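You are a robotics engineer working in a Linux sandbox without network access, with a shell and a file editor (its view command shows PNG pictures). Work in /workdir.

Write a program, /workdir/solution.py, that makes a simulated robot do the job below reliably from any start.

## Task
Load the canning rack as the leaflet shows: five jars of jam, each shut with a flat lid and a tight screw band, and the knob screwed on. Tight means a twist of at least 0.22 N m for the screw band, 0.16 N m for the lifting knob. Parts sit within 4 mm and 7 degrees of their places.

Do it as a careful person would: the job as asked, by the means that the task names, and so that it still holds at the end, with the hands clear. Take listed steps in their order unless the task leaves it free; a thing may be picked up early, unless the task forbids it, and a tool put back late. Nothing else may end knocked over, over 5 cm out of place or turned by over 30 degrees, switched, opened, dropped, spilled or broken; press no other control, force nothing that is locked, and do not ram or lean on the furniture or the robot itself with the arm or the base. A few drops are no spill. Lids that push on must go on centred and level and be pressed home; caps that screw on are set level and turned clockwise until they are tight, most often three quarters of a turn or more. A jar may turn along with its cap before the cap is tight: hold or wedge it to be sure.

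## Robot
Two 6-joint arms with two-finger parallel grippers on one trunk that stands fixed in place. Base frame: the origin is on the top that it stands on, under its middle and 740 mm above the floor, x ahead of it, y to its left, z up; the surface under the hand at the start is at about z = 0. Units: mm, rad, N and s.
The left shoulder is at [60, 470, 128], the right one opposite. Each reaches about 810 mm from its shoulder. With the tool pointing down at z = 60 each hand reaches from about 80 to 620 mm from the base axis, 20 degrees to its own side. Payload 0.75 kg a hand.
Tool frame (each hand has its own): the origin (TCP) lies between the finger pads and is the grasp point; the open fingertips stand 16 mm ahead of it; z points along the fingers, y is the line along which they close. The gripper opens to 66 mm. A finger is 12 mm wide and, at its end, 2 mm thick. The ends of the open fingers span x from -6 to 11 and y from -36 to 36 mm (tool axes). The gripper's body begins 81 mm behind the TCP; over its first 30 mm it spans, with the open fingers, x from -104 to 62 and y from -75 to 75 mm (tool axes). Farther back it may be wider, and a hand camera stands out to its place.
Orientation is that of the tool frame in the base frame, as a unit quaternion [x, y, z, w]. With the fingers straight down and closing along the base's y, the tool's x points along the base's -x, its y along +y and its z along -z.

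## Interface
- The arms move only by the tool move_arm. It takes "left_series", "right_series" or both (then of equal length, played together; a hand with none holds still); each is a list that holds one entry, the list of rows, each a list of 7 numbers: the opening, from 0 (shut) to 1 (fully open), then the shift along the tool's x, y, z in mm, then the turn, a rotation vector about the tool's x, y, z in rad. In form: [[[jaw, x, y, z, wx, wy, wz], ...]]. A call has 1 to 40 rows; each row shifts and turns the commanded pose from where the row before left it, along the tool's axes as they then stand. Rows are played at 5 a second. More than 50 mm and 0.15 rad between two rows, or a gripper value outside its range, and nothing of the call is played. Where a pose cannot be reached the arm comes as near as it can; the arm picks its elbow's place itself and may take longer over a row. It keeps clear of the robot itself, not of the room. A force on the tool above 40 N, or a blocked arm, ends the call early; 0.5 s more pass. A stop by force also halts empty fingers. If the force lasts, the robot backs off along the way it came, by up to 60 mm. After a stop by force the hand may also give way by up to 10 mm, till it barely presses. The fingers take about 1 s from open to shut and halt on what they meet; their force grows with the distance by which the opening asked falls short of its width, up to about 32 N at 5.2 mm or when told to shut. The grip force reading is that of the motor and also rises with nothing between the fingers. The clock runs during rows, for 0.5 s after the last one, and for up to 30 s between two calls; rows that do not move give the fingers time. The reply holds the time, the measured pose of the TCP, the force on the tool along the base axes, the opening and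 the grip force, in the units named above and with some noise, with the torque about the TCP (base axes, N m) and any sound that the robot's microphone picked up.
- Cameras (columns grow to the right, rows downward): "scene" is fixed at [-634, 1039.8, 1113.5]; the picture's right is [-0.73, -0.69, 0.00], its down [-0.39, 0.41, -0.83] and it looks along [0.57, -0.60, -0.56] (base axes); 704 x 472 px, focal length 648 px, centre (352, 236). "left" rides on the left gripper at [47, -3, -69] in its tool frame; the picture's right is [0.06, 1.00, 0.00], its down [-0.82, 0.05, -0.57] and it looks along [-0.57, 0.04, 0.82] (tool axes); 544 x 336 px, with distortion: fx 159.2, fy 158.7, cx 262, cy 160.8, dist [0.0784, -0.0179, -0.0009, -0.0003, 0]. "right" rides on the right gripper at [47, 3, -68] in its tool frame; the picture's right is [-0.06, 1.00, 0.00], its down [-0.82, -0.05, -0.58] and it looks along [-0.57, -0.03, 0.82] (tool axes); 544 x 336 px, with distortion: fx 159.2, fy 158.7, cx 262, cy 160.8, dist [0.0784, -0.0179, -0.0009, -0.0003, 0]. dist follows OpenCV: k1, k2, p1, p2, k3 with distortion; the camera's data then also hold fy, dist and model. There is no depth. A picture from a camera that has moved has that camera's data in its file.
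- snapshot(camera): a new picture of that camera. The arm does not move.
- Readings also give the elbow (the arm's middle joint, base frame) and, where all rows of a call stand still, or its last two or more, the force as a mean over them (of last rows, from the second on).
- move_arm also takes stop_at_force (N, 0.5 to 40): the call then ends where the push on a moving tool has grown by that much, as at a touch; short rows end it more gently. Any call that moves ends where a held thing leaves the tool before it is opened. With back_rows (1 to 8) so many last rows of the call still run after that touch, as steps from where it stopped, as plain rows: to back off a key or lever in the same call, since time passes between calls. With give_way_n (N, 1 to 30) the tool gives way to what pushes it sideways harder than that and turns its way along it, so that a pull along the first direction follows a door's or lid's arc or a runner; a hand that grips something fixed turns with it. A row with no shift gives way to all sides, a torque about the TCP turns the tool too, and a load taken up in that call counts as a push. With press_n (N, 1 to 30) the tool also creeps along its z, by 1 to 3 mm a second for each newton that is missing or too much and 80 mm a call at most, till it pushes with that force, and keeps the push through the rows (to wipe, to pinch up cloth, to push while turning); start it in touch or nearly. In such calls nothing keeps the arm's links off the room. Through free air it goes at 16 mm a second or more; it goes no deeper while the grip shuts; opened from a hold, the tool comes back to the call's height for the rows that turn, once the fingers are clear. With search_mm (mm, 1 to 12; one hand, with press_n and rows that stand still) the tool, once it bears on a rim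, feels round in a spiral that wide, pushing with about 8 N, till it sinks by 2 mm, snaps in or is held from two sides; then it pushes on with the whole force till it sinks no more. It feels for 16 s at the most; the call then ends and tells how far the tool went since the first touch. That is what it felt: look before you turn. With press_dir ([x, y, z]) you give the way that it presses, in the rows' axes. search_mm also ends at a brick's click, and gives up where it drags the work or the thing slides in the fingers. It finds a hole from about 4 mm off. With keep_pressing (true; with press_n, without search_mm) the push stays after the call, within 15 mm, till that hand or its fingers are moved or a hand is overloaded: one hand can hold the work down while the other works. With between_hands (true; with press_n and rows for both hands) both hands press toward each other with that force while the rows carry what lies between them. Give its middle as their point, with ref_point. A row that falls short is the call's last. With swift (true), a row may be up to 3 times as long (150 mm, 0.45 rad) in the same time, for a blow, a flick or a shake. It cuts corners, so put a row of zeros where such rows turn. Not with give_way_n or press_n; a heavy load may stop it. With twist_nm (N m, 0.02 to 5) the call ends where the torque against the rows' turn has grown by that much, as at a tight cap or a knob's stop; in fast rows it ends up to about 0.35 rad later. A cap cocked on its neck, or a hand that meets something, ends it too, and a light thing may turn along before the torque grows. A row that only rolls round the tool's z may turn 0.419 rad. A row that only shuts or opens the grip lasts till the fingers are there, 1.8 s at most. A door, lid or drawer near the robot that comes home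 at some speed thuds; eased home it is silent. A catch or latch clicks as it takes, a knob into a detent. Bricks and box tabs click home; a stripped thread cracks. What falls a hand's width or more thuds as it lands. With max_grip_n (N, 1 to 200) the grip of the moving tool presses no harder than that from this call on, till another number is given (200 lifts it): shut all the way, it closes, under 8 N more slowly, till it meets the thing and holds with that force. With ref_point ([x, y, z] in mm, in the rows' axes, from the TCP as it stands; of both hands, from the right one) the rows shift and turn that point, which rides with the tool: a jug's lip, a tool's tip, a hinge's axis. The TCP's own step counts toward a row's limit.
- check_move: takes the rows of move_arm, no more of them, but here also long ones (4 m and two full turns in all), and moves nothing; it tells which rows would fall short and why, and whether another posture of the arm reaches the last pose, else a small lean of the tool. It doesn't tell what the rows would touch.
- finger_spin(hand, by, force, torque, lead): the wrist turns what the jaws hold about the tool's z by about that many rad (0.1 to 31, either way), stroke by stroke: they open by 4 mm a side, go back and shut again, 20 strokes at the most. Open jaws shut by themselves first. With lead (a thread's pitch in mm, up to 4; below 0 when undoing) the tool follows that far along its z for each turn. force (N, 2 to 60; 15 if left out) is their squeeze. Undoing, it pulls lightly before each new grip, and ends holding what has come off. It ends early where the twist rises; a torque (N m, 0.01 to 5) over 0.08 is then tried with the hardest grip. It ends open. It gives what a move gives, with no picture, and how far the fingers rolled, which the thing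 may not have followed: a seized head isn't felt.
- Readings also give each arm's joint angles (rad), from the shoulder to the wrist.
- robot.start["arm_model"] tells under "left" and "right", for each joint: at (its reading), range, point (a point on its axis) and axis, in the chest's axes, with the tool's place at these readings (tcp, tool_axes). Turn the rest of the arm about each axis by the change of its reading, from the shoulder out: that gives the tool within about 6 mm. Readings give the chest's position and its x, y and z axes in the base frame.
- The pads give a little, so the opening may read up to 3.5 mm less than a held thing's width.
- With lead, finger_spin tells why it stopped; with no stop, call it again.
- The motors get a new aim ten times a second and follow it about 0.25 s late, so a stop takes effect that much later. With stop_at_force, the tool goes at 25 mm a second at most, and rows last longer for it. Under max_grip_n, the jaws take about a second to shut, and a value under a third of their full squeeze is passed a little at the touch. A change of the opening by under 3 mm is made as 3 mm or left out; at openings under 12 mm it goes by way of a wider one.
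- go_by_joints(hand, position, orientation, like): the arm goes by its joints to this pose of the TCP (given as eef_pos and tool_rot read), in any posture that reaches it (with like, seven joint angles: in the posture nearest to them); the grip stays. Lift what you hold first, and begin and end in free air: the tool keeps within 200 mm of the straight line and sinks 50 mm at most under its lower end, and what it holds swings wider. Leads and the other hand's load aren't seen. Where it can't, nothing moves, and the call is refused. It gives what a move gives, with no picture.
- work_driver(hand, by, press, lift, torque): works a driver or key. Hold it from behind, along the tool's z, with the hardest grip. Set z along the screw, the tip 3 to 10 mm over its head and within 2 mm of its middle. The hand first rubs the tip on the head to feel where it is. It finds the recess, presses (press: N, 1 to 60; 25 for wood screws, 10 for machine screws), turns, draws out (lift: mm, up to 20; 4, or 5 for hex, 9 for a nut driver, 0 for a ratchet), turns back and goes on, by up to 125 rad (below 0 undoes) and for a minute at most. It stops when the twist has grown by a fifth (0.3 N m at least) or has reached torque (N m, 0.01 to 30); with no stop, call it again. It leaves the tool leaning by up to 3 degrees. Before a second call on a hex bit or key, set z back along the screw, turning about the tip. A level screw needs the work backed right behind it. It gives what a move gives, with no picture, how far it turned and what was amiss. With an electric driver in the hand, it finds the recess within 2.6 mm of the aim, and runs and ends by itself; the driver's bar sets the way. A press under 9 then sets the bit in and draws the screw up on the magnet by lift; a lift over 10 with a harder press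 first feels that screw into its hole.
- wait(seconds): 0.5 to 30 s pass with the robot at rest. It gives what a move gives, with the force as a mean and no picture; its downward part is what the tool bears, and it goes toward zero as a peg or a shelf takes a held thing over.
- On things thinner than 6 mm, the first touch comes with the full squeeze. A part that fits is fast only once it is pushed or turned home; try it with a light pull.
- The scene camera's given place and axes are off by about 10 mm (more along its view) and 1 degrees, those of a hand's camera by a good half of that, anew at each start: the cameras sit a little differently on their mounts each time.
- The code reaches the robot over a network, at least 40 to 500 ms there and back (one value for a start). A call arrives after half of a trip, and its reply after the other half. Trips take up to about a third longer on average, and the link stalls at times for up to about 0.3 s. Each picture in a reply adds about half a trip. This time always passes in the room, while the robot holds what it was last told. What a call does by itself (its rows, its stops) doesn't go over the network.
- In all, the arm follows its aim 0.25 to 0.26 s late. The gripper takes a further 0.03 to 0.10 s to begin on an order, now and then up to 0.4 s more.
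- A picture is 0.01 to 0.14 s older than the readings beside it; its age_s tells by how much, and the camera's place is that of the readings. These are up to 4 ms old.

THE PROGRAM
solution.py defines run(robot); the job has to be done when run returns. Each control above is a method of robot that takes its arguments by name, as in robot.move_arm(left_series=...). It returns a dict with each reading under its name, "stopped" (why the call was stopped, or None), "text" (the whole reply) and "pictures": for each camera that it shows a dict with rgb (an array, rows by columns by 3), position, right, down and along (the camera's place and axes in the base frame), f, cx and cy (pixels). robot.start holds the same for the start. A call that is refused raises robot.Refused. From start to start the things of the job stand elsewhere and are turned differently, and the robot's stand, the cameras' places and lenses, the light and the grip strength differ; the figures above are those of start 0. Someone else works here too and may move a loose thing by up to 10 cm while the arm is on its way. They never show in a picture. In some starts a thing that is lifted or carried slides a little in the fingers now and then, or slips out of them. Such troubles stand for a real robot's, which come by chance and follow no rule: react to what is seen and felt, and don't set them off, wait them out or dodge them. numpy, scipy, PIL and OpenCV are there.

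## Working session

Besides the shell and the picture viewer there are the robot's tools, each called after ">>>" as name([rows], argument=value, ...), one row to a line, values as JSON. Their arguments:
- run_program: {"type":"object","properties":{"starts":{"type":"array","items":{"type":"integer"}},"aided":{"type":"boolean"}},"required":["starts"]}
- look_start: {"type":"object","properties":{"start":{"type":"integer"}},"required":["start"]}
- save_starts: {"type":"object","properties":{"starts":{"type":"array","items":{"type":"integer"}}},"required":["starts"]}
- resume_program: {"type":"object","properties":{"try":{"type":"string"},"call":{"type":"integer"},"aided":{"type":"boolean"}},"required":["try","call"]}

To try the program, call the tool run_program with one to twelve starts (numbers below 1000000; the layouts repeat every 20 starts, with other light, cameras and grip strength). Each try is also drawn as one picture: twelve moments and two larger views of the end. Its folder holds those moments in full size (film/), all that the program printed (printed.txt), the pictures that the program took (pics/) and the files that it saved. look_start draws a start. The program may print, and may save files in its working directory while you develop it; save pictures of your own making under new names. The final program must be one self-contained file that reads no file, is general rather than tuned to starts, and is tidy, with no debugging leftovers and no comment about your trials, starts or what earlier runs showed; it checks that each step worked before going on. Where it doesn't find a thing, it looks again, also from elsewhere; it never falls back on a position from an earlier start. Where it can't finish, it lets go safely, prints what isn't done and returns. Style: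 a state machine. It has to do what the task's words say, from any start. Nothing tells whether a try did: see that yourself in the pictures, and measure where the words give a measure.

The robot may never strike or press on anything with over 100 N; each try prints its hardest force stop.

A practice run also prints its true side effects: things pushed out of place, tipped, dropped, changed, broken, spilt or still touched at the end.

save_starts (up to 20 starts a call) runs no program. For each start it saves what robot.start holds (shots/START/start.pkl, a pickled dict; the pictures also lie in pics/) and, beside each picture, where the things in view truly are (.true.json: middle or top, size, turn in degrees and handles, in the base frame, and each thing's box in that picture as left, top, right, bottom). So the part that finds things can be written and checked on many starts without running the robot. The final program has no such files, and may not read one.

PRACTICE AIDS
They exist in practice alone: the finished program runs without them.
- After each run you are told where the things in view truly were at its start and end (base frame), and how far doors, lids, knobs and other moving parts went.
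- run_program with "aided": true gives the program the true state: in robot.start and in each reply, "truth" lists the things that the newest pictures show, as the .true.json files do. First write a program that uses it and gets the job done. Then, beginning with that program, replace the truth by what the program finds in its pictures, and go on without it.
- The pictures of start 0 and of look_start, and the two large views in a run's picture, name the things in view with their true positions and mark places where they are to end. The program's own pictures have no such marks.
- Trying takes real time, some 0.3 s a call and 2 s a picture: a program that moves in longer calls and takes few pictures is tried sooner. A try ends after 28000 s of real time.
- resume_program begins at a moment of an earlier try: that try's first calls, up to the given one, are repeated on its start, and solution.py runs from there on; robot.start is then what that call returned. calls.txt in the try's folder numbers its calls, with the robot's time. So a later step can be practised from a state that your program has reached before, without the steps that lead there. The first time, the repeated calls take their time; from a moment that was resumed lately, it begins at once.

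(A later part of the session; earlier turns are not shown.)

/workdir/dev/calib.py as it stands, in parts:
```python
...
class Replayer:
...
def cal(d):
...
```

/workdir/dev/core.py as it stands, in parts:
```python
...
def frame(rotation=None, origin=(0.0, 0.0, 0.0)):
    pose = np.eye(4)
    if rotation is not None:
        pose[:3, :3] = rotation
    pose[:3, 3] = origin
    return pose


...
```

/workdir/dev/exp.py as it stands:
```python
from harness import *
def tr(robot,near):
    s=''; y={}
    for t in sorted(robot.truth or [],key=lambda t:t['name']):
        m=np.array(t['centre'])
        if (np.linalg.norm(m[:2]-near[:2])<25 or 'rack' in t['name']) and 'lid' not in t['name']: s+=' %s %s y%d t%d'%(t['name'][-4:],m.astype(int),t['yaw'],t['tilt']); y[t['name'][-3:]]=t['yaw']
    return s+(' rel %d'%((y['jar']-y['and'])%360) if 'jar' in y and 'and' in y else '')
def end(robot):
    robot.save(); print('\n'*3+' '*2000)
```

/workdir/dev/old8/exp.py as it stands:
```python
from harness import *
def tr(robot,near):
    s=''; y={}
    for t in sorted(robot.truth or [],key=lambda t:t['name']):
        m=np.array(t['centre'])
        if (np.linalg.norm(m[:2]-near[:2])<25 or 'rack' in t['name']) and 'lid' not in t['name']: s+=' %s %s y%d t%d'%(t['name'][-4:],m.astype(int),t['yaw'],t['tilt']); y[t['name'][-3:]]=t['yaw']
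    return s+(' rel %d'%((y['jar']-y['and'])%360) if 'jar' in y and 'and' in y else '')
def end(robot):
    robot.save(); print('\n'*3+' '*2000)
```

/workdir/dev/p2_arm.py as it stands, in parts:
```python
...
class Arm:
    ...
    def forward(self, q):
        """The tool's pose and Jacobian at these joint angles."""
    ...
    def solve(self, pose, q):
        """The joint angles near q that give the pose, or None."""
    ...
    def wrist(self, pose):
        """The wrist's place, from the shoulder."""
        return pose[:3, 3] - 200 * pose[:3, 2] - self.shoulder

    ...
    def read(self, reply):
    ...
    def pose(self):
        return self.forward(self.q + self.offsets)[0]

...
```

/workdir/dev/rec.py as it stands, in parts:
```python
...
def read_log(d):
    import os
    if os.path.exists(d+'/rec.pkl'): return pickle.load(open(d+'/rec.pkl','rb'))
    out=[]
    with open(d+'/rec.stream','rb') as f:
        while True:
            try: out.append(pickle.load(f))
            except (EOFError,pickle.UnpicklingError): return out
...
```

```bash
cd /workdir && cat > dev/aims.py <<'EOF'
"""dev: aims.py RUNDIR side a-b,c-d : commanded joint aims (from the rows) against the readings"""
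from calib import *
d,side=sys.argv[1:3]; R=[tuple(map(int,r.split('-'))) for r in sys.argv[3].split(',')]
c,rack=cal(d); log=read_log('/workdir/runs/'+d); job=Job(Replayer(log))
for k,h in job.hands.items(): h.offsets,h.mount,h.cast=c[k]
h=job.hands[side]; aim=h.aim.copy(); cmd=h.forward(aim)[0]
for name,k,r in log[1:]:
    if 'time' not in r or name=='snapshot': continue
    q0=h.q.copy(); h.read(r); a0=aim
    if side+'_series' in k:
        for row in k[side+'_series'][0]:
            cmd=cmd@frame(rot(row[4:]),row[1:4]); a=h.solve(cmd,aim); aim=aim if a is None else a
        if r['stopped']: aim=h.q.copy(); cmd=h.forward(aim)[0]
    elif name=='go_by_joints' and k['hand']==side:
        cmd=frame(Rotation.from_quat(k['orientation']).as_matrix(),k['position']); aim=h.solve(cmd,h.q)
    else: continue
    if any(a<=k['n']<=b for a,b in R):
        f=lambda v:' '.join('%6.1f'%(1e3*x) for x in v)
        print(k['n'],k['tag'][:5],'daim',f(aim-a0),'| dq',f(h.q-q0),'| lag',f(aim-h.q),'| z %.1f'%h.pose[2,3],'model',f(h.lag(h.q)[:,1:3].ravel()))
EOF
cd dev && python3 aims.py 029_start182 left 207-223,236-243
```

```text
207 pick daim   -0.4   22.6   59.1  -11.0 -114.2   12.4 | dq   -4.8   25.9   52.7   -3.3 -111.1    2.9 | lag   -4.5  -17.6   10.0   -3.3   -4.3    0.1 | z 44.4 model   -2.1   -1.0  -20.2  -16.0
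208 pick daim    0.0   15.7   -0.9   18.2    0.2   -0.8 | dq   -2.0   11.4    3.3   12.4   -0.3   -0.9 | lag   -2.5  -13.2    5.8    2.6   -3.8    0.2 | z 39.1 model   -2.1   -1.0  -20.3  -16.0
209 pick daim   -0.0    7.4    0.0    6.0   -8.4   -0.9 | dq   -1.1    6.8    1.1    8.5   -7.1   -0.0 | lag   -1.4  -12.6    4.7    0.1   -5.1   -0.7 | z 36.7 model   -2.1   -1.0  -20.3  -16.0
210 pick daim   -0.0    4.2    0.0    1.8   -4.7   -0.0 | dq    0.4    2.3    0.7   -0.2   -5.7   -0.1 | lag   -1.7  -10.7    4.1    2.1   -4.1   -0.6 | z 36.0 model   -2.1   -1.0  -20.3  -16.0
211 pick daim   -0.0   10.8    0.1    0.4   -5.5   -0.1 | dq    0.1    6.4    5.3    0.5  -12.1   -1.6 | lag   -1.9   -6.3   -1.2    2.1    2.6    0.9 | z 32.8 model   -2.1   -1.0  -20.3  -16.0
212 pick daim    0.0    0.0    0.0    0.0    0.0    0.0 | dq    0.0    5.4   -0.2    0.1    4.2    1.8 | lag   -1.9  -11.8   -1.0    2.0   -1.6   -0.9 | z 30.6 model   -2.1   -1.0  -20.3  -16.0
213 pick daim    8.4  -85.0  -51.6  -29.7  124.5    6.7 | dq    5.7  -71.1  -42.7  -25.4  126.7    6.7 | lag    0.8  -25.6  -10.0   -2.3   -3.9   -0.9 | z 62.2 model   -2.1   -1.0  -20.3  -16.0
215 place daim  483.8  664.7 -1290.1  -35.0  681.7  216.4 | dq  481.1  650.0 -1280.6  -30.4  670.0  211.6 | lag    3.4  -10.9  -19.4   -6.9    7.8    3.8 | z 134.8 model   -6.1   -1.0  -38.1  -16.0
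217 place daim   -5.2  -40.6  141.3   -2.8 -146.5    6.4 | dq   -1.1  -10.6  127.8   -3.8 -139.0    3.1 | lag   -0.7  -40.9   -5.9   -5.9    0.3    7.1 | z 103.4 model   -6.0   -1.0  -37.8  -16.0
218 place daim   -0.1   41.3    0.3    9.0   -5.3   -0.5 | dq    0.9   15.6    0.1    1.4   -2.1    8.5 | lag   -1.7  -15.2   -5.7    1.6   -2.8   -1.9 | z 94.3 model   -6.0   -1.0  -38.1  -16.0
219 place daim    0.8    2.6   -0.1   -8.5   -3.9    3.5 | dq   -2.4    4.7   -4.2   -1.7   -4.9   -4.1 | lag    1.5  -17.3   -1.6   -5.2   -1.9    5.7 | z 93.2 model   -6.1   -1.0  -38.1  -16.0
220 place daim   -0.0    1.3   -3.4   13.7   12.0    0.0 | dq    0.0    3.3   -6.7    9.1   15.3    5.9 | lag    1.5  -19.3    1.7   -0.6   -5.3   -0.2 | z 92.8 model   -6.1   -1.0  -38.2  -16.0
221 place daim   -0.0    6.9   -6.9   -8.5  -11.5    1.9 | dq   -0.3    3.5   -3.2   -7.0  -13.8    1.5 | lag    1.8  -16.0   -1.9   -2.1   -3.0    0.2 | z 92.6 model   -6.1   -1.0  -38.2  -16.0
222 place daim   -0.3  -19.6   -9.5   -1.6   -5.0    4.1 | dq    0.0    0.9  -13.9   -3.3    3.6   -0.2 | lag    1.5  -36.4    2.4   -0.4  -11.5    4.5 | z 96.8 model   -6.1   -1.0  -38.3  -16.0
223 place daim   -2.1    9.1 -168.3    2.1  162.0   -9.3 | dq    2.4   -7.0 -167.7    1.0  159.3   -0.0 | lag   -3.0  -20.3    1.9    0.7   -8.8   -4.7 | z 151.7 model   -6.1   -1.0  -38.2  -16.0
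236 place daim   48.5   86.3 -160.2 -130.6  157.0  672.5 | dq   45.0   48.4 -161.8 -125.4  155.4  674.7 | lag    3.8  -19.4   -0.5   -6.2   -5.6    3.5 | z 140.8 model   -6.2   -1.0  -38.9  -16.0
238 place daim    2.0  -49.8  175.8   -3.3 -163.6   -9.7 | dq    6.5  -27.4  178.2   -9.4 -166.2   -1.8 | lag   -0.7  -41.7   -2.9   -0.1   -2.9   -4.5 | z 103.1 model   -6.2   -1.0  -38.6  -16.0
239 place daim    0.1   42.8   -0.1   -7.2   -7.5    0.6 | dq    0.8    1.3    3.9   -4.4  -12.1   -0.2 | lag   -1.3   -0.3   -7.0   -2.9    1.7   -3.7 | z 101.6 model   -6.2   -1.0  -38.6  -16.0
240 place daim    0.0   10.1    0.1   -3.9    8.0    0.0 | dq   -0.4    6.9   -9.2   -0.5    6.6    0.5 | lag   -1.0    2.9    2.4   -6.2    3.0   -4.2 | z 100.3 model   -6.2   -1.0  -38.7  -16.0
241 place daim   -0.0   11.0   -3.3   -2.0    4.0    0.3 | dq   -0.0   25.6  -10.7   -8.9   11.1   -0.4 | lag   -1.0  -11.6    9.7    0.7   -4.1   -3.5 | z 88.3 model   -6.3   -1.0  -39.0  -16.0
242 place daim   -0.0    2.5  -10.6   12.1   -0.0   -0.1 | dq   -4.7    3.4   -6.4   10.6    5.7   -1.8 | lag    3.7  -12.5    5.5    2.2   -9.9   -1.8 | z 88.2 model   -6.3   -1.0  -39.1  -16.0
243 place daim   -6.0  -14.0  -13.1    0.9    2.6    0.3 | dq   -0.7    0.5   -5.7    1.7   -4.4   -1.2 | lag   -1.7  -27.0   -1.8    1.4   -2.8   -0.3 | z 90.1 model   -6.3   -1.0  -39.1  -16.0
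```

```bash
cd /workdir/dev && python3 - <<'EOF'
s=open('aims.py').read()
s=s[:s.index("        f=lambda")]+'''        f=lambda v:' '.join('%6.1f'%(1e3*x) for x in v)
        J=h.forward(h.q)[1]; tau=-(J[:3].T@np.array(r[side+'_contact_force'])/1000+J[3:].T@np.array(r[side+'_moment']))
        S=[1,2,4]
        print(k['n'],k['tag'][:5],'daim',f((aim-a0)[S]),'| dq',f((h.q-q0)[S]),'| lag',f((aim-h.q)[S]),'| tau/K',f((tau/STIFFNESS)[S]),'| rest',f((aim-h.q-tau/STIFFNESS)[S]),'| z %.1f r %.0f t %.1f'%(h.pose[2,3],np.linalg.norm(h.wrist(h.pose)),r['time']))
'''
open('aims.py','w').write(s)
EOF
python3 aims.py 029_start182 left 196-243
```

```text
196 sight daim   -2.3 -102.0   96.5 | dq    0.1  -87.1   85.6 | lag  -41.4  -19.5    8.9 | tau/K   -8.9   -3.6   18.0 | rest  -32.5  -15.8   -9.1 | z 143.9 r 568 t 353.3
197 sight daim   80.9  -54.4 -287.9 | dq   56.1  -67.7 -270.3 | lag  -16.7   -6.1   -8.6 | tau/K   -9.0  -22.1 -110.1 | rest   -7.7   16.0  101.5 | z 144.4 r 575 t 356.2
198 sight daim  -37.2  116.3  -95.8 | dq  -12.4  113.1 -103.6 | lag  -41.4   -2.9   -0.9 | tau/K    3.4   22.1  114.9 | rest  -44.8  -25.1 -115.8 | z 117.6 r 563 t 357.6
200 find daim   -2.5 -102.1   96.0 | dq   -0.5  -93.9   96.7 | lag  -43.4  -11.2   -1.6 | tau/K  -10.8   -4.8   13.8 | rest  -32.6   -6.4  -15.4 | z 145.7 r 573 t 359.1
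201 find daim -652.5  705.3  267.2 | dq -664.6  693.9  258.4 | lag  -31.3    0.2    7.2 | tau/K    0.9   15.9   68.7 | rest  -32.2  -15.6  -61.5 | z 229.3 r 472 t 363.6
203 find daim  -91.1  431.2 -663.7 | dq  -91.0  428.1 -652.4 | lag  -31.4    3.3   -4.1 | tau/K    0.4   15.1   53.1 | rest  -31.7  -11.7  -57.2 | z 144.4 r 380 t 368.1
205 pick daim  144.7  148.1 -261.4 | dq  127.6  147.9 -264.2 | lag  -14.2    3.5   -1.3 | tau/K    4.7    4.5   -1.1 | rest  -18.9   -1.0   -0.3 | z 63.2 r 344 t 371.1
207 pick daim   22.6   59.1 -114.2 | dq   25.9   52.7 -111.1 | lag  -17.6   10.0   -4.3 | tau/K    5.3    7.1    9.2 | rest  -22.8    2.8  -13.5 | z 44.4 r 331 t 373.1
208 pick daim   15.7   -0.9    0.2 | dq   11.4    3.3   -0.3 | lag  -13.2    5.8   -3.8 | tau/K    2.2   -0.4   -1.2 | rest  -15.5    6.2   -2.6 | z 39.1 r 330 t 374.8
209 pick daim    7.4    0.0   -8.4 | dq    6.8    1.1   -7.1 | lag  -12.6    4.7   -5.1 | tau/K    4.1    3.0   -2.7 | rest  -16.7    1.7   -2.4 | z 36.7 r 330 t 376.2
210 pick daim    4.2    0.0   -4.7 | dq    2.3    0.7   -5.7 | lag  -10.7    4.1   -4.1 | tau/K    6.4    5.6    1.0 | rest  -17.1   -1.5   -5.1 | z 36.0 r 330 t 377.7
211 pick daim   10.8    0.1   -5.5 | dq    6.4    5.3  -12.1 | lag   -6.3   -1.2    2.6 | tau/K    6.7    7.3    7.3 | rest  -13.0   -8.6   -4.7 | z 32.8 r 328 t 379.1
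212 pick daim    0.0    0.0    0.0 | dq    5.4   -0.2    4.2 | lag  -11.8   -1.0   -1.6 | tau/K    1.4   -5.3  -16.2 | rest  -13.1    4.3   14.6 | z 30.6 r 328 t 381.5
213 pick daim  -85.0  -51.6  124.5 | dq  -71.1  -42.7  126.7 | lag  -25.6  -10.0   -3.9 | tau/K   -9.1   -7.0    2.7 | rest  -16.6   -3.0   -6.5 | z 62.2 r 339 t 383.3
215 place daim  664.7 -1290.1  681.7 | dq  650.0 -1280.6  670.0 | lag  -10.9  -19.4    7.8 | tau/K   -9.4  -22.7 -102.7 | rest   -1.5    3.2  110.5 | z 134.8 r 572 t 390.4
217 place daim  -40.6  141.3 -146.5 | dq  -10.6  127.8 -139.0 | lag  -40.9   -5.9    0.3 | tau/K    2.4   21.7  112.0 | rest  -43.3  -27.6 -111.7 | z 103.4 r 558 t 393.1
218 place daim   41.3    0.3   -5.3 | dq   15.6    0.1   -2.1 | lag  -15.2   -5.7   -2.8 | tau/K   -4.1  -16.5  -76.9 | rest  -11.1   10.9   74.0 | z 94.3 r 558 t 394.7
219 place daim    2.6   -0.1   -3.9 | dq    4.7   -4.2   -4.9 | lag  -17.3   -1.6   -1.9 | tau/K    2.4    0.7   -8.2 | rest  -19.7   -2.3    6.2 | z 93.2 r 558 t 396.1
220 place daim    1.3   -3.4   12.0 | dq    3.3   -6.7   15.3 | lag  -19.3    1.7   -5.3 | tau/K    3.9    4.3    7.3 | rest  -23.3   -2.5  -12.5 | z 92.8 r 559 t 397.6
221 place daim    6.9   -6.9  -11.5 | dq    3.5   -3.2  -13.8 | lag  -16.0   -1.9   -3.0 | tau/K    3.6   -0.5  -18.3 | rest  -19.6   -1.5   15.3 | z 92.6 r 560 t 399.0
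222 place daim  -19.6   -9.5   -5.0 | dq    0.9  -13.9    3.6 | lag  -36.4    2.4  -11.5 | tau/K   -6.4   -4.6   -7.3 | rest  -30.0    7.0   -4.2 | z 96.8 r 561 t 401.0
223 place daim    9.1 -168.3  162.0 | dq   -7.0 -167.7  159.3 | lag  -20.3    1.9   -8.8 | tau/K   -9.5  -22.6 -108.0 | rest  -10.8   24.5   99.2 | z 151.7 r 578 t 402.9
225 pick daim  -93.6  236.1 -209.5 | dq  -68.9  230.4 -210.0 | lag  -45.0    7.5   -8.2 | tau/K    2.3   19.5   96.9 | rest  -47.2  -11.9 -105.1 | z 124.5 r 554 t 406.3
227 pick daim   90.7  -53.9   33.8 | dq   58.3  -34.2   26.1 | lag  -12.6  -12.1   -0.5 | tau/K   -8.8  -22.3  -93.4 | rest   -3.8   10.1   92.9 | z 100.4 r 558 t 408.7
228 pick daim    8.9    0.7  -14.0 | dq   11.8   -7.6   -0.8 | lag  -15.4   -3.8  -13.7 | tau/K   -4.0  -18.9  -98.4 | rest  -11.4   15.1   84.6 | z 96.3 r 559 t 410.3
229 pick daim    4.8   -0.2   10.2 | dq    5.1   -1.6    1.0 | lag  -15.7   -2.4   -4.5 | tau/K   -4.8  -16.6  -75.1 | rest  -10.9   14.3   70.6 | z 93.7 r 559 t 411.8
230 pick daim    2.4   -0.1    1.6 | dq    0.2   -0.2   -0.6 | lag  -13.6   -2.3   -2.3 | tau/K    3.3   -2.6  -29.7 | rest  -16.9    0.4   27.3 | z 93.6 r 559 t 413.2
231 pick daim    3.9   -0.1    1.6 | dq    5.8    0.4    4.2 | lag  -15.5   -2.7   -4.9 | tau/K   -5.0  -14.8  -64.3 | rest  -10.4   12.1   59.4 | z 89.7 r 559 t 414.6
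232 pick daim    1.9   -0.1  -11.0 | dq   10.2  -10.2   -3.5 | lag  -23.7    7.4  -12.5 | tau/K    1.5   -3.7  -29.5 | rest  -25.2   11.0   17.0 | z 87.6 r 560 t 416.0
233 pick daim    0.0    0.0    0.0 | dq   -0.4    6.5  -12.0 | lag  -23.2    0.9   -0.5 | tau/K    4.7    5.0   14.5 | rest  -27.9   -4.1  -15.0 | z 86.5 r 559 t 422.3
234 pick daim  -56.0  -85.6   97.7 | dq  -22.0  -82.6  104.4 | lag  -57.2   -2.1   -7.2 | tau/K  -16.3   -8.6   10.1 | rest  -41.0    6.5  -17.3 | z 122.7 r 568 t 424.1
236 place daim   86.3 -160.2  157.0 | dq   48.4 -161.8  155.4 | lag  -19.4   -0.5   -5.6 | tau/K  -11.5  -24.6 -119.2 | rest   -7.8   24.0  113.7 | z 140.8 r 584 t 427.3
238 place daim  -49.8  175.8 -163.6 | dq  -27.4  178.2 -166.2 | lag  -41.7   -2.9   -2.9 | tau/K    4.7   23.5  120.6 | rest  -46.5  -26.5 -123.5 | z 103.1 r 567 t 430.0
239 place daim   42.8   -0.1   -7.5 | dq    1.3    3.9  -12.1 | lag   -0.3   -7.0    1.7 | tau/K   10.8   -6.0  -75.3 | rest  -11.1   -1.0   77.0 | z 101.6 r 566 t 431.6
240 place daim   10.1    0.1    8.0 | dq    6.9   -9.2    6.6 | lag    2.9    2.4    3.0 | tau/K   22.3    9.1  -29.2 | rest  -19.4   -6.7   32.2 | z 100.3 r 567 t 433.3
241 place daim   11.0   -3.3    4.0 | dq   25.6  -10.7   11.1 | lag  -11.6    9.7   -4.1 | tau/K   16.3   13.0   19.9 | rest  -27.9   -3.2  -24.0 | z 88.3 r 568 t 435.4
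242 place daim    2.5  -10.6   -0.0 | dq    3.4   -6.4    5.7 | lag  -12.5    5.5   -9.9 | tau/K    1.6  -10.6  -68.5 | rest  -14.1   16.1   58.6 | z 88.2 r 569 t 436.8
243 place daim  -14.0  -13.1    2.6 | dq    0.5   -5.7   -4.4 | lag  -27.0   -1.8   -2.8 | tau/K    1.2    4.0   16.7 | rest  -28.2   -5.9  -19.5 | z 90.1 r 570 t 439.0
```

```bash
cd /workdir; ls; wc -l dev/p*.py
```

```text
dev
pics
runs
shots
solution.py
start0
v
   111 dev/p1_base.py
   245 dev/p2_arm.py
   299 dev/p3_view.py
   268 dev/p4_things.py
   191 dev/p5_hand.py
   874 dev/p6_job.py
     7 dev/pics.py
  1995 total
```

```bash
cd /workdir; cat dev/head.txt; cat dev/p1_base.py; cat dev/p2_arm.py
```

```text
"""Loads the canning rack: five jars, a flat lid and a tight screw band on each, and the lifting knob.

The hand cameras first give their own places on the hands and the errors of the joint readings. The right
hand then carries the empty rack to where both arms reach it. Each thing is found, measured from close by,
taken, measured again in the fingers, set in and checked by a picture. One hand holds each jar while the
other twists its band tight. Job is the state machine; a step that did not work is undone and tried anew.
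"""
from collections import Counter, namedtuple
from copy import copy
from functools import cached_property
from itertools import product

import cv2
import numpy as np
from scipy import ndimage
from scipy.optimize import least_squares
from scipy.spatial import cKDTree
from scipy.spatial.transform import Rotation

# ---------------------------------------------------------------- geometry (mm, rad)

UP = np.array([0.0, 0.0, 1.0])


def unit(v):
    v = np.asarray(v, float)
    return v / (np.linalg.norm(v, axis=-1, keepdims=True) + 1e-12)


def rot(v):
    """The rotation matrix of a rotation vector."""
    return cv2.Rodrigues(np.asarray(v, float).reshape(3, 1))[0]


def rotvec(m):
    return Rotation.from_matrix(m).as_rotvec()


def frame(rotation=None, origin=(0.0, 0.0, 0.0)):
    pose = np.eye(4)
    if rotation is not None:
        pose[:3, :3] = rotation
    pose[:3, 3] = origin
    return pose


def inv(pose):
    return frame(pose[:3, :3].T, -pose[:3, :3].T @ pose[:3, 3])


def apply(pose, points):
    return np.asarray(points, float) @ pose[:3, :3].T + pose[:3, 3]


def shifted(pose, by):
    return frame(pose[:3, :3], pose[:3, 3] + by)


def raised(pose, by):
    return shifted(pose, UP * by)


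def nudged(pose, x):
    """The pose shifted by x[:3] and turned about its own origin by x[3:], in the outer axes."""
    return frame(rot(x[3:]) @ pose[:3, :3], pose[:3, 3] + x[:3])


def difference(pose, other):
    """The x for which nudged(other, x) is pose."""
    return np.r_[pose[:3, 3] - other[:3, 3], rotvec(pose[:3, :3] @ other[:3, :3].T)]


def swing(a, b):
    """The shortest rotation that takes direction a to direction b."""
    a, b = unit(a), unit(b)
    axis = np.cross(a, b)
    return rot(unit(axis) * np.arctan2(np.linalg.norm(axis), a @ b))


def angle(a, b):
    return float(np.arccos(np.clip(unit(a) @ unit(b), -1, 1)))


def apart(a, b):
    """The level distance between two poses."""
    return float(np.linalg.norm(a[:2, 3] - b[:2, 3]))


def upright(pose):
    return frame(swing(pose[:3, 2], UP) @ pose[:3, :3], pose[:3, 3])


def wrap(a):
    return (a + np.pi) % (2 * np.pi) - np.pi


def heading_of(v):
    return float(np.arctan2(v[1], v[0]))


def level(a):
    """The level unit vector of a heading."""
    return np.array([np.cos(a), np.sin(a), 0.0])


def hand_axes(heading, lean=0.0):
    """Tool axes with the fingers down, the camera facing the heading and the fingers leant toward it."""
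    return rot(UP * heading) @ rot([0, -lean, 0]) @ np.diag([-1.0, 1.0, -1.0])


def reaching(axes, point, place):
    """The tool's pose with these axes that has its own point at the place."""
    return frame(axes, place - axes @ point)


class Trouble(Exception):
    """A step did not work."""

# ---------------------------------------------------------------- the arms

JOINTS = [0, 1, 3, 4, 5, 6]
FULL_OPENING = 66.0
WEIGHTS = np.array([1, 1, 1, 200, 200, 200.0])
TRUST = np.array([0.004, 0.004, 0.004, 0.55, 0.55, 0.55])  # of the tool's readings, against those of the joints
STIFFNESS = np.array([43, 265, 227, 10.4, 37, 10.4])  # of the joints, N m per rad
FINE = [1, 3, 4]  # the shoulder, and the two joints that swing the fingers
ELBOW_ROOM = 45.0  # how far out beside its shoulder an elbow may go; there may be a wall


class Arm:
    """One arm. Poses are true ones: the joint readings plus offsets that the pictures give."""

    def __init__(self, robot, side):
        self.robot, self.side = robot, side
        model = robot.start["arm_model"][side]
        chest = np.array(robot.start["chest position"])
        self.rest = np.array(model["at"])[JOINTS]
        self.limits = np.array(model["range"])[JOINTS]
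        self.pivots = np.array(model["point"])[JOINTS] + chest
        self.axes = unit(np.array(model["axis"])[JOINTS])
        self.tool = frame(rot(rotvec(np.array(model["tool_axes"]).T)), np.array(model["tcp"]) + chest)
        self.shoulder = self.pivots[1]
        self.roll_sign = np.sign(self.axes[5] @ self.tool[:3, 2])
        self.offsets = np.zeros(6)
        self.jaw = 1.0
        self.read(robot.start)
        self.aim = self.q + self.lag(self.q).mean(0)

    # ---- kinematics

    def forward(self, q):
        """The tool's pose and Jacobian at these joint angles."""
        turn, shift = np.eye(3), np.zeros(3)
        axes, pivots = np.empty((6, 3)), np.empty((6, 3))
        for j in range(6):
            axes[j], pivots[j] = turn @ self.axes[j], turn @ self.pivots[j] + shift
            turn = turn @ rot(self.axes[j] * (q[j] - self.rest[j]))
            shift = pivots[j] - turn @ self.pivots[j]
        pose = frame(turn, shift) @ self.tool
        return pose, np.vstack([np.cross(axes, pose[:3, 3] - pivots).T, axes.T])

    def solve(self, pose, q):
        """The joint angles near q that give the pose, or None."""
        q = np.array(q, float)
        for _ in range(30):
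            now, jacobian = self.forward(q)
            error = difference(pose, now) * WEIGHTS
            if np.linalg.norm(error) < 0.01:
                return q
            jacobian = jacobian * WEIGHTS[:, None]
            step = np.linalg.solve(jacobian.T @ jacobian + 4 * np.eye(6), jacobian.T @ error)
            q += step * min(1.0, 0.4 / (np.abs(step).max() + 1e-9))
        return None

    def wrist(self, pose):
        """The wrist's place, from the shoulder."""
        return pose[:3, 3] - 200 * pose[:3, 2] - self.shoulder

    def elbow_out(self, q):
        """How far the elbow stands out beside the shoulder, where it leans back."""
        waist = rot(self.axes[0] * (q[0] - self.rest[0]))
        elbow = waist @ rot(self.axes[1] * (q[1] - self.rest[1])) @ (self.pivots[2] - self.shoulder)
        return elbow[1] * np.sign(self.shoulder[1]) if elbow[:2] @ (waist @ self.wrist(self.tool))[:2] < 0 else 0.0

    def allows(self, q, margin):
        return q is not None and bool((np.abs(q - self.offsets - self.limits.mean(1)) < np.ptp(self.limits, axis=1) / 2 - margin).all())

    def posture(self, pose, bend=1):
        """The elbow-up joint angles for a pose, with the wrist bent down (1) or up (-1); None if out of easy reach."""
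        wrist = self.wrist(pose)
        if np.linalg.norm(wrist) > 590 or np.hypot(*wrist[:2]) < 135:
            return None
        q = self.rest * [0, 1, 1, 0, 1, 0]
        q[0] = self.axes[0, 2] * wrap(heading_of(wrist) - heading_of(self.wrist(self.forward(q)[0])))
        q = self.solve(frame(hand_axes(heading_of(wrist)), self.shoulder + wrist - 200 * UP), q)
        if q is None or self.elbow_out(q) > ELBOW_ROOM:
            return None
        hanging, jacobian = self.forward(q)
        forearm = jacobian[3:, 3]
        was, now = unit(np.cross(forearm, hanging[:3, 2])), bend * unit(np.cross(forearm, pose[:3, 2]))
        q[3] += np.arctan2(np.cross(was, now) @ forearm, was @ now)
        q[4] = bend * angle(forearm, pose[:3, 2])
        q[5] = wrap(q[5] + self.roll_sign * difference(pose, self.forward(q)[0])[3:] @ pose[:3, 2])
        q = self.solve(pose, q)
        return q if self.allows(q, 0.08) else None

    def inched(self, q, point, place):
        """The joint angles that take a point of the tool to the place by the fine joints alone."""
        q = np.array(q)
        for _ in range(4):
            pose, jacobian = self.forward(q)
            slopes = jacobian[:3] + np.cross(jacobian[3:].T, pose[:3, :3] @ point).T
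            q[FINE] += np.linalg.solve(slopes[:, FINE], place - apply(pose, point))
        return q

    def lag(self, q):
        """How far each joint's aim lies from the joint while it moves up (row 0) or down (row 1)."""
        far = np.hypot(*self.wrist(self.forward(q)[0])[:2]) - 238
        return 1e-3 * np.array([[2.3, -0.7 - 0.018 * far, -1.0, 3.3, 4.3, 2.5],
                                [-2.3, -14.0 - 0.081 * far, -16.0, -3.3, -3.5, -2.5]])

    # ---- readings

    def read(self, reply):
        self.reply = reply
        q = np.array(reply[self.side + "_joint angles"])[JOINTS]
        told = frame(Rotation.from_quat(reply[self.side + "_tool_rot"]).as_matrix(), reply[self.side + "_eef_pos"])
        pose, jacobian = self.forward(q)
        weighted = jacobian.T * TRUST ** 2
        self.q = q + np.linalg.solve(weighted @ jacobian + np.eye(6), weighted @ difference(told, pose))
        self.width = float(reply[self.side + "_width"])
        self.twist = float(-told[:3, 2] @ reply[self.side + "_moment"])

    @property
    def pose(self):
        return self.forward(self.q + self.offsets)[0]

    # ---- rows

    def still(self, count):
        return [[self.jaw, 0, 0, 0, 0, 0, 0]] * count

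    def steer(self, aim):
        """The rows that take the joints' aim there."""
        start, rows = self.forward(self.aim)[0], []
        gap = difference(self.forward(aim)[0], start)
        count = int(max(1, np.ceil(np.linalg.norm(gap[:3]) / 49), np.ceil(np.linalg.norm(gap[3:]) / 0.148)))
        for i in range(count):
            leg = inv(nudged(start, gap * i / count)) @ nudged(start, gap * (i + 1) / count)
            rows.append([self.jaw, *leg[:3, 3], *rotvec(leg[:3, :3])])
        self.aim = aim
        return rows

    def roll(self, by, step=0.4):
        """The rows that turn the last joint alone, clockwise for the hand."""
        count = int(max(1, np.ceil(abs(by) / step)))
        self.aim = self.aim + [0, 0, 0, 0, 0, self.roll_sign * by]
        return [[self.jaw, 0, 0, 0, 0, 0, by / count]] * count

    def bear(self, weight):
        """The rows that make the tool, where it stands, press down with this force; 0 eases it."""
        yields = -self.forward(self.q + self.offsets)[1][2] * weight / 1000 / STIFFNESS
        up, down = self.lag(self.q)
        return self.steer(self.q + yields + (up + down) / 2 + np.clip(yields / 0.004, -1, 1) * (up - down) / 2)

    def play(self, rows, **options):
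        """Plays the rows; tells whether the arm went all the way."""
        for first in range(0, len(rows), 40):
            series = [[[float(v) for v in row] for row in rows[first:first + 40]]]
            self.read(self.robot.move_arm(**{self.side + "_series": series}, **options))
            stopped = self.reply["stopped"] or "out of reach" in self.reply["text"]
            if stopped:
                break
        if stopped or np.abs(self.aim - self.q).max() > 0.13:
            up, down = self.q + self.lag(self.q)
            self.aim = np.clip(self.q, down, up)
            return False
        return True

    def set_jaw(self, width, **options):
        self.jaw = float(np.clip(width / FULL_OPENING, 0, 1))
        self.play(self.still(3), **options)

    # ---- moves

    def track(self, poses, step):
        """Joint readings, one set a row, along straight lines through the poses."""
        q, here, track = self.q + self.offsets, self.pose, []
        room = max(ELBOW_ROOM + 6, self.elbow_out(q) + 1)
        for pose, stride in zip(poses, np.broadcast_to(step, len(poses))):
            gap = difference(pose, here)
            count = int(max(1, np.ceil(np.linalg.norm(gap[:3]) / stride), np.ceil(np.linalg.norm(gap[3:]) / 0.12)))
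            for i in range(1, count + 1):
                q = self.solve(nudged(here, gap * i / count), q)
                if not self.allows(q, 0) or self.elbow_out(q) > room:
                    raise Trouble(f"the {self.side} arm can't reach {np.round(pose[:3, 3])}")
                track.append(q - self.offsets)
            here = pose
        return track

    def follow(self, track, free=True, settle=2):
        """Through these joint readings, aiming each joint ahead by its sag and friction.

        In free air, what the joints then lag by corrects the aim, and a move that ends early is trouble.
        """
        rows, start, q, way = [], self.q, self.q, np.zeros(6)
        for goal in track:
            moves = np.abs(goal - q) > 5e-4
            way, q = np.where(moves, np.sign(goal - q), way), np.where(moves, goal, q)
            up, down = q + self.lag(q)
            rows += self.steer(np.where(way > 0, up, np.where(way < 0, down, np.clip(self.aim, down, up))))
        if not self.play(rows + self.still(settle)) and free:
            raise Trouble(f"the {self.side} arm stopped on its way: {self.reply['stopped'] or 'it fell short'}")
        if free and settle:
            up, down = self.q + self.lag(self.q)
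            slid = (way != 0) & ((np.abs(self.q - start) > 8e-4) | ((q - self.q) * way > 0))
            self.aim = np.where(slid, self.aim + 0.85 * (np.where(way > 0, up, down) - self.aim), self.aim)

    def move(self, *poses, step=30.0, free=True, settle=2):
        """Along straight lines through the poses."""
        self.follow(self.track(poses, step), free, settle)

    def inch(self, point, place, free=True):
        """Takes a point of the tool a short way down to the place. No big joint turns round, so friction spoils little."""
        start = apply(self.pose, point)
        shares = np.linspace(0, 1, int(np.linalg.norm(place - start) / 5) + 2)[1:]
        self.follow([self.inched(self.q + self.offsets, point, start + t * (place - start)) - self.offsets for t in shares], free)

    def way_to(self, pose, count):
        """So many poses on the way to a far one, by an even change of the joints."""
        start, goal = self.q + self.offsets, self.posture(pose)
        if goal is None:
            raise Trouble(f"the {self.side} arm can't reach {np.round(pose[:3, 3])}")
        return [self.forward(start + (goal - start) * t)[0] for t in np.linspace(0, 1, count + 1)[1:]]

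    def travel(self, pose, step=45.0):
        """To a far pose in free air, at an even height."""
        way = self.way_to(pose, 8)
        for stop, height in zip(way, np.linspace(self.pose[2, 3], pose[2, 3], 9)[1:]):
            stop[2, 3] = height
        gaps = [difference(b, a) for a, b in zip([self.pose] + way, way)]
        size = max(max(np.linalg.norm(g[:3]) / step, np.linalg.norm(g[3:]) / 0.12) for g in gaps)
        self.move(*(way if size > 0.6 else way[1::2] if size > 0.25 else way[-1:]), step=step)

    def swing_to(self, q):
        """By the joints to another posture, in free air."""
        if q is None:
            raise Trouble(f"the {self.side} arm has no posture for its next place")
        aim = q - self.offsets + self.lag(q).mean(0)
        pose = self.forward(aim)[0]
        self.read(self.robot.go_by_joints(hand=self.side, position=pose[:3, 3].tolist(), like=np.insert(aim, 2, 0).tolist(),
                                          orientation=Rotation.from_matrix(pose[:3, :3]).as_quat().tolist()))
        self.aim = aim
        if np.abs(aim - self.q).max() > 0.13:
            self.aim = self.q
            raise Trouble(f"the {self.side} arm didn't get into its posture")

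    def settle_at(self, pose, within=0.7, step=15.0):
        """Moves to the pose and takes out what is left of the error."""
        for _ in range(3):
            self.move(pose, step=step)
            if np.linalg.norm(difference(pose, self.pose) * [1, 1, 0.6, 60, 60, 30]) < within:
                break
```

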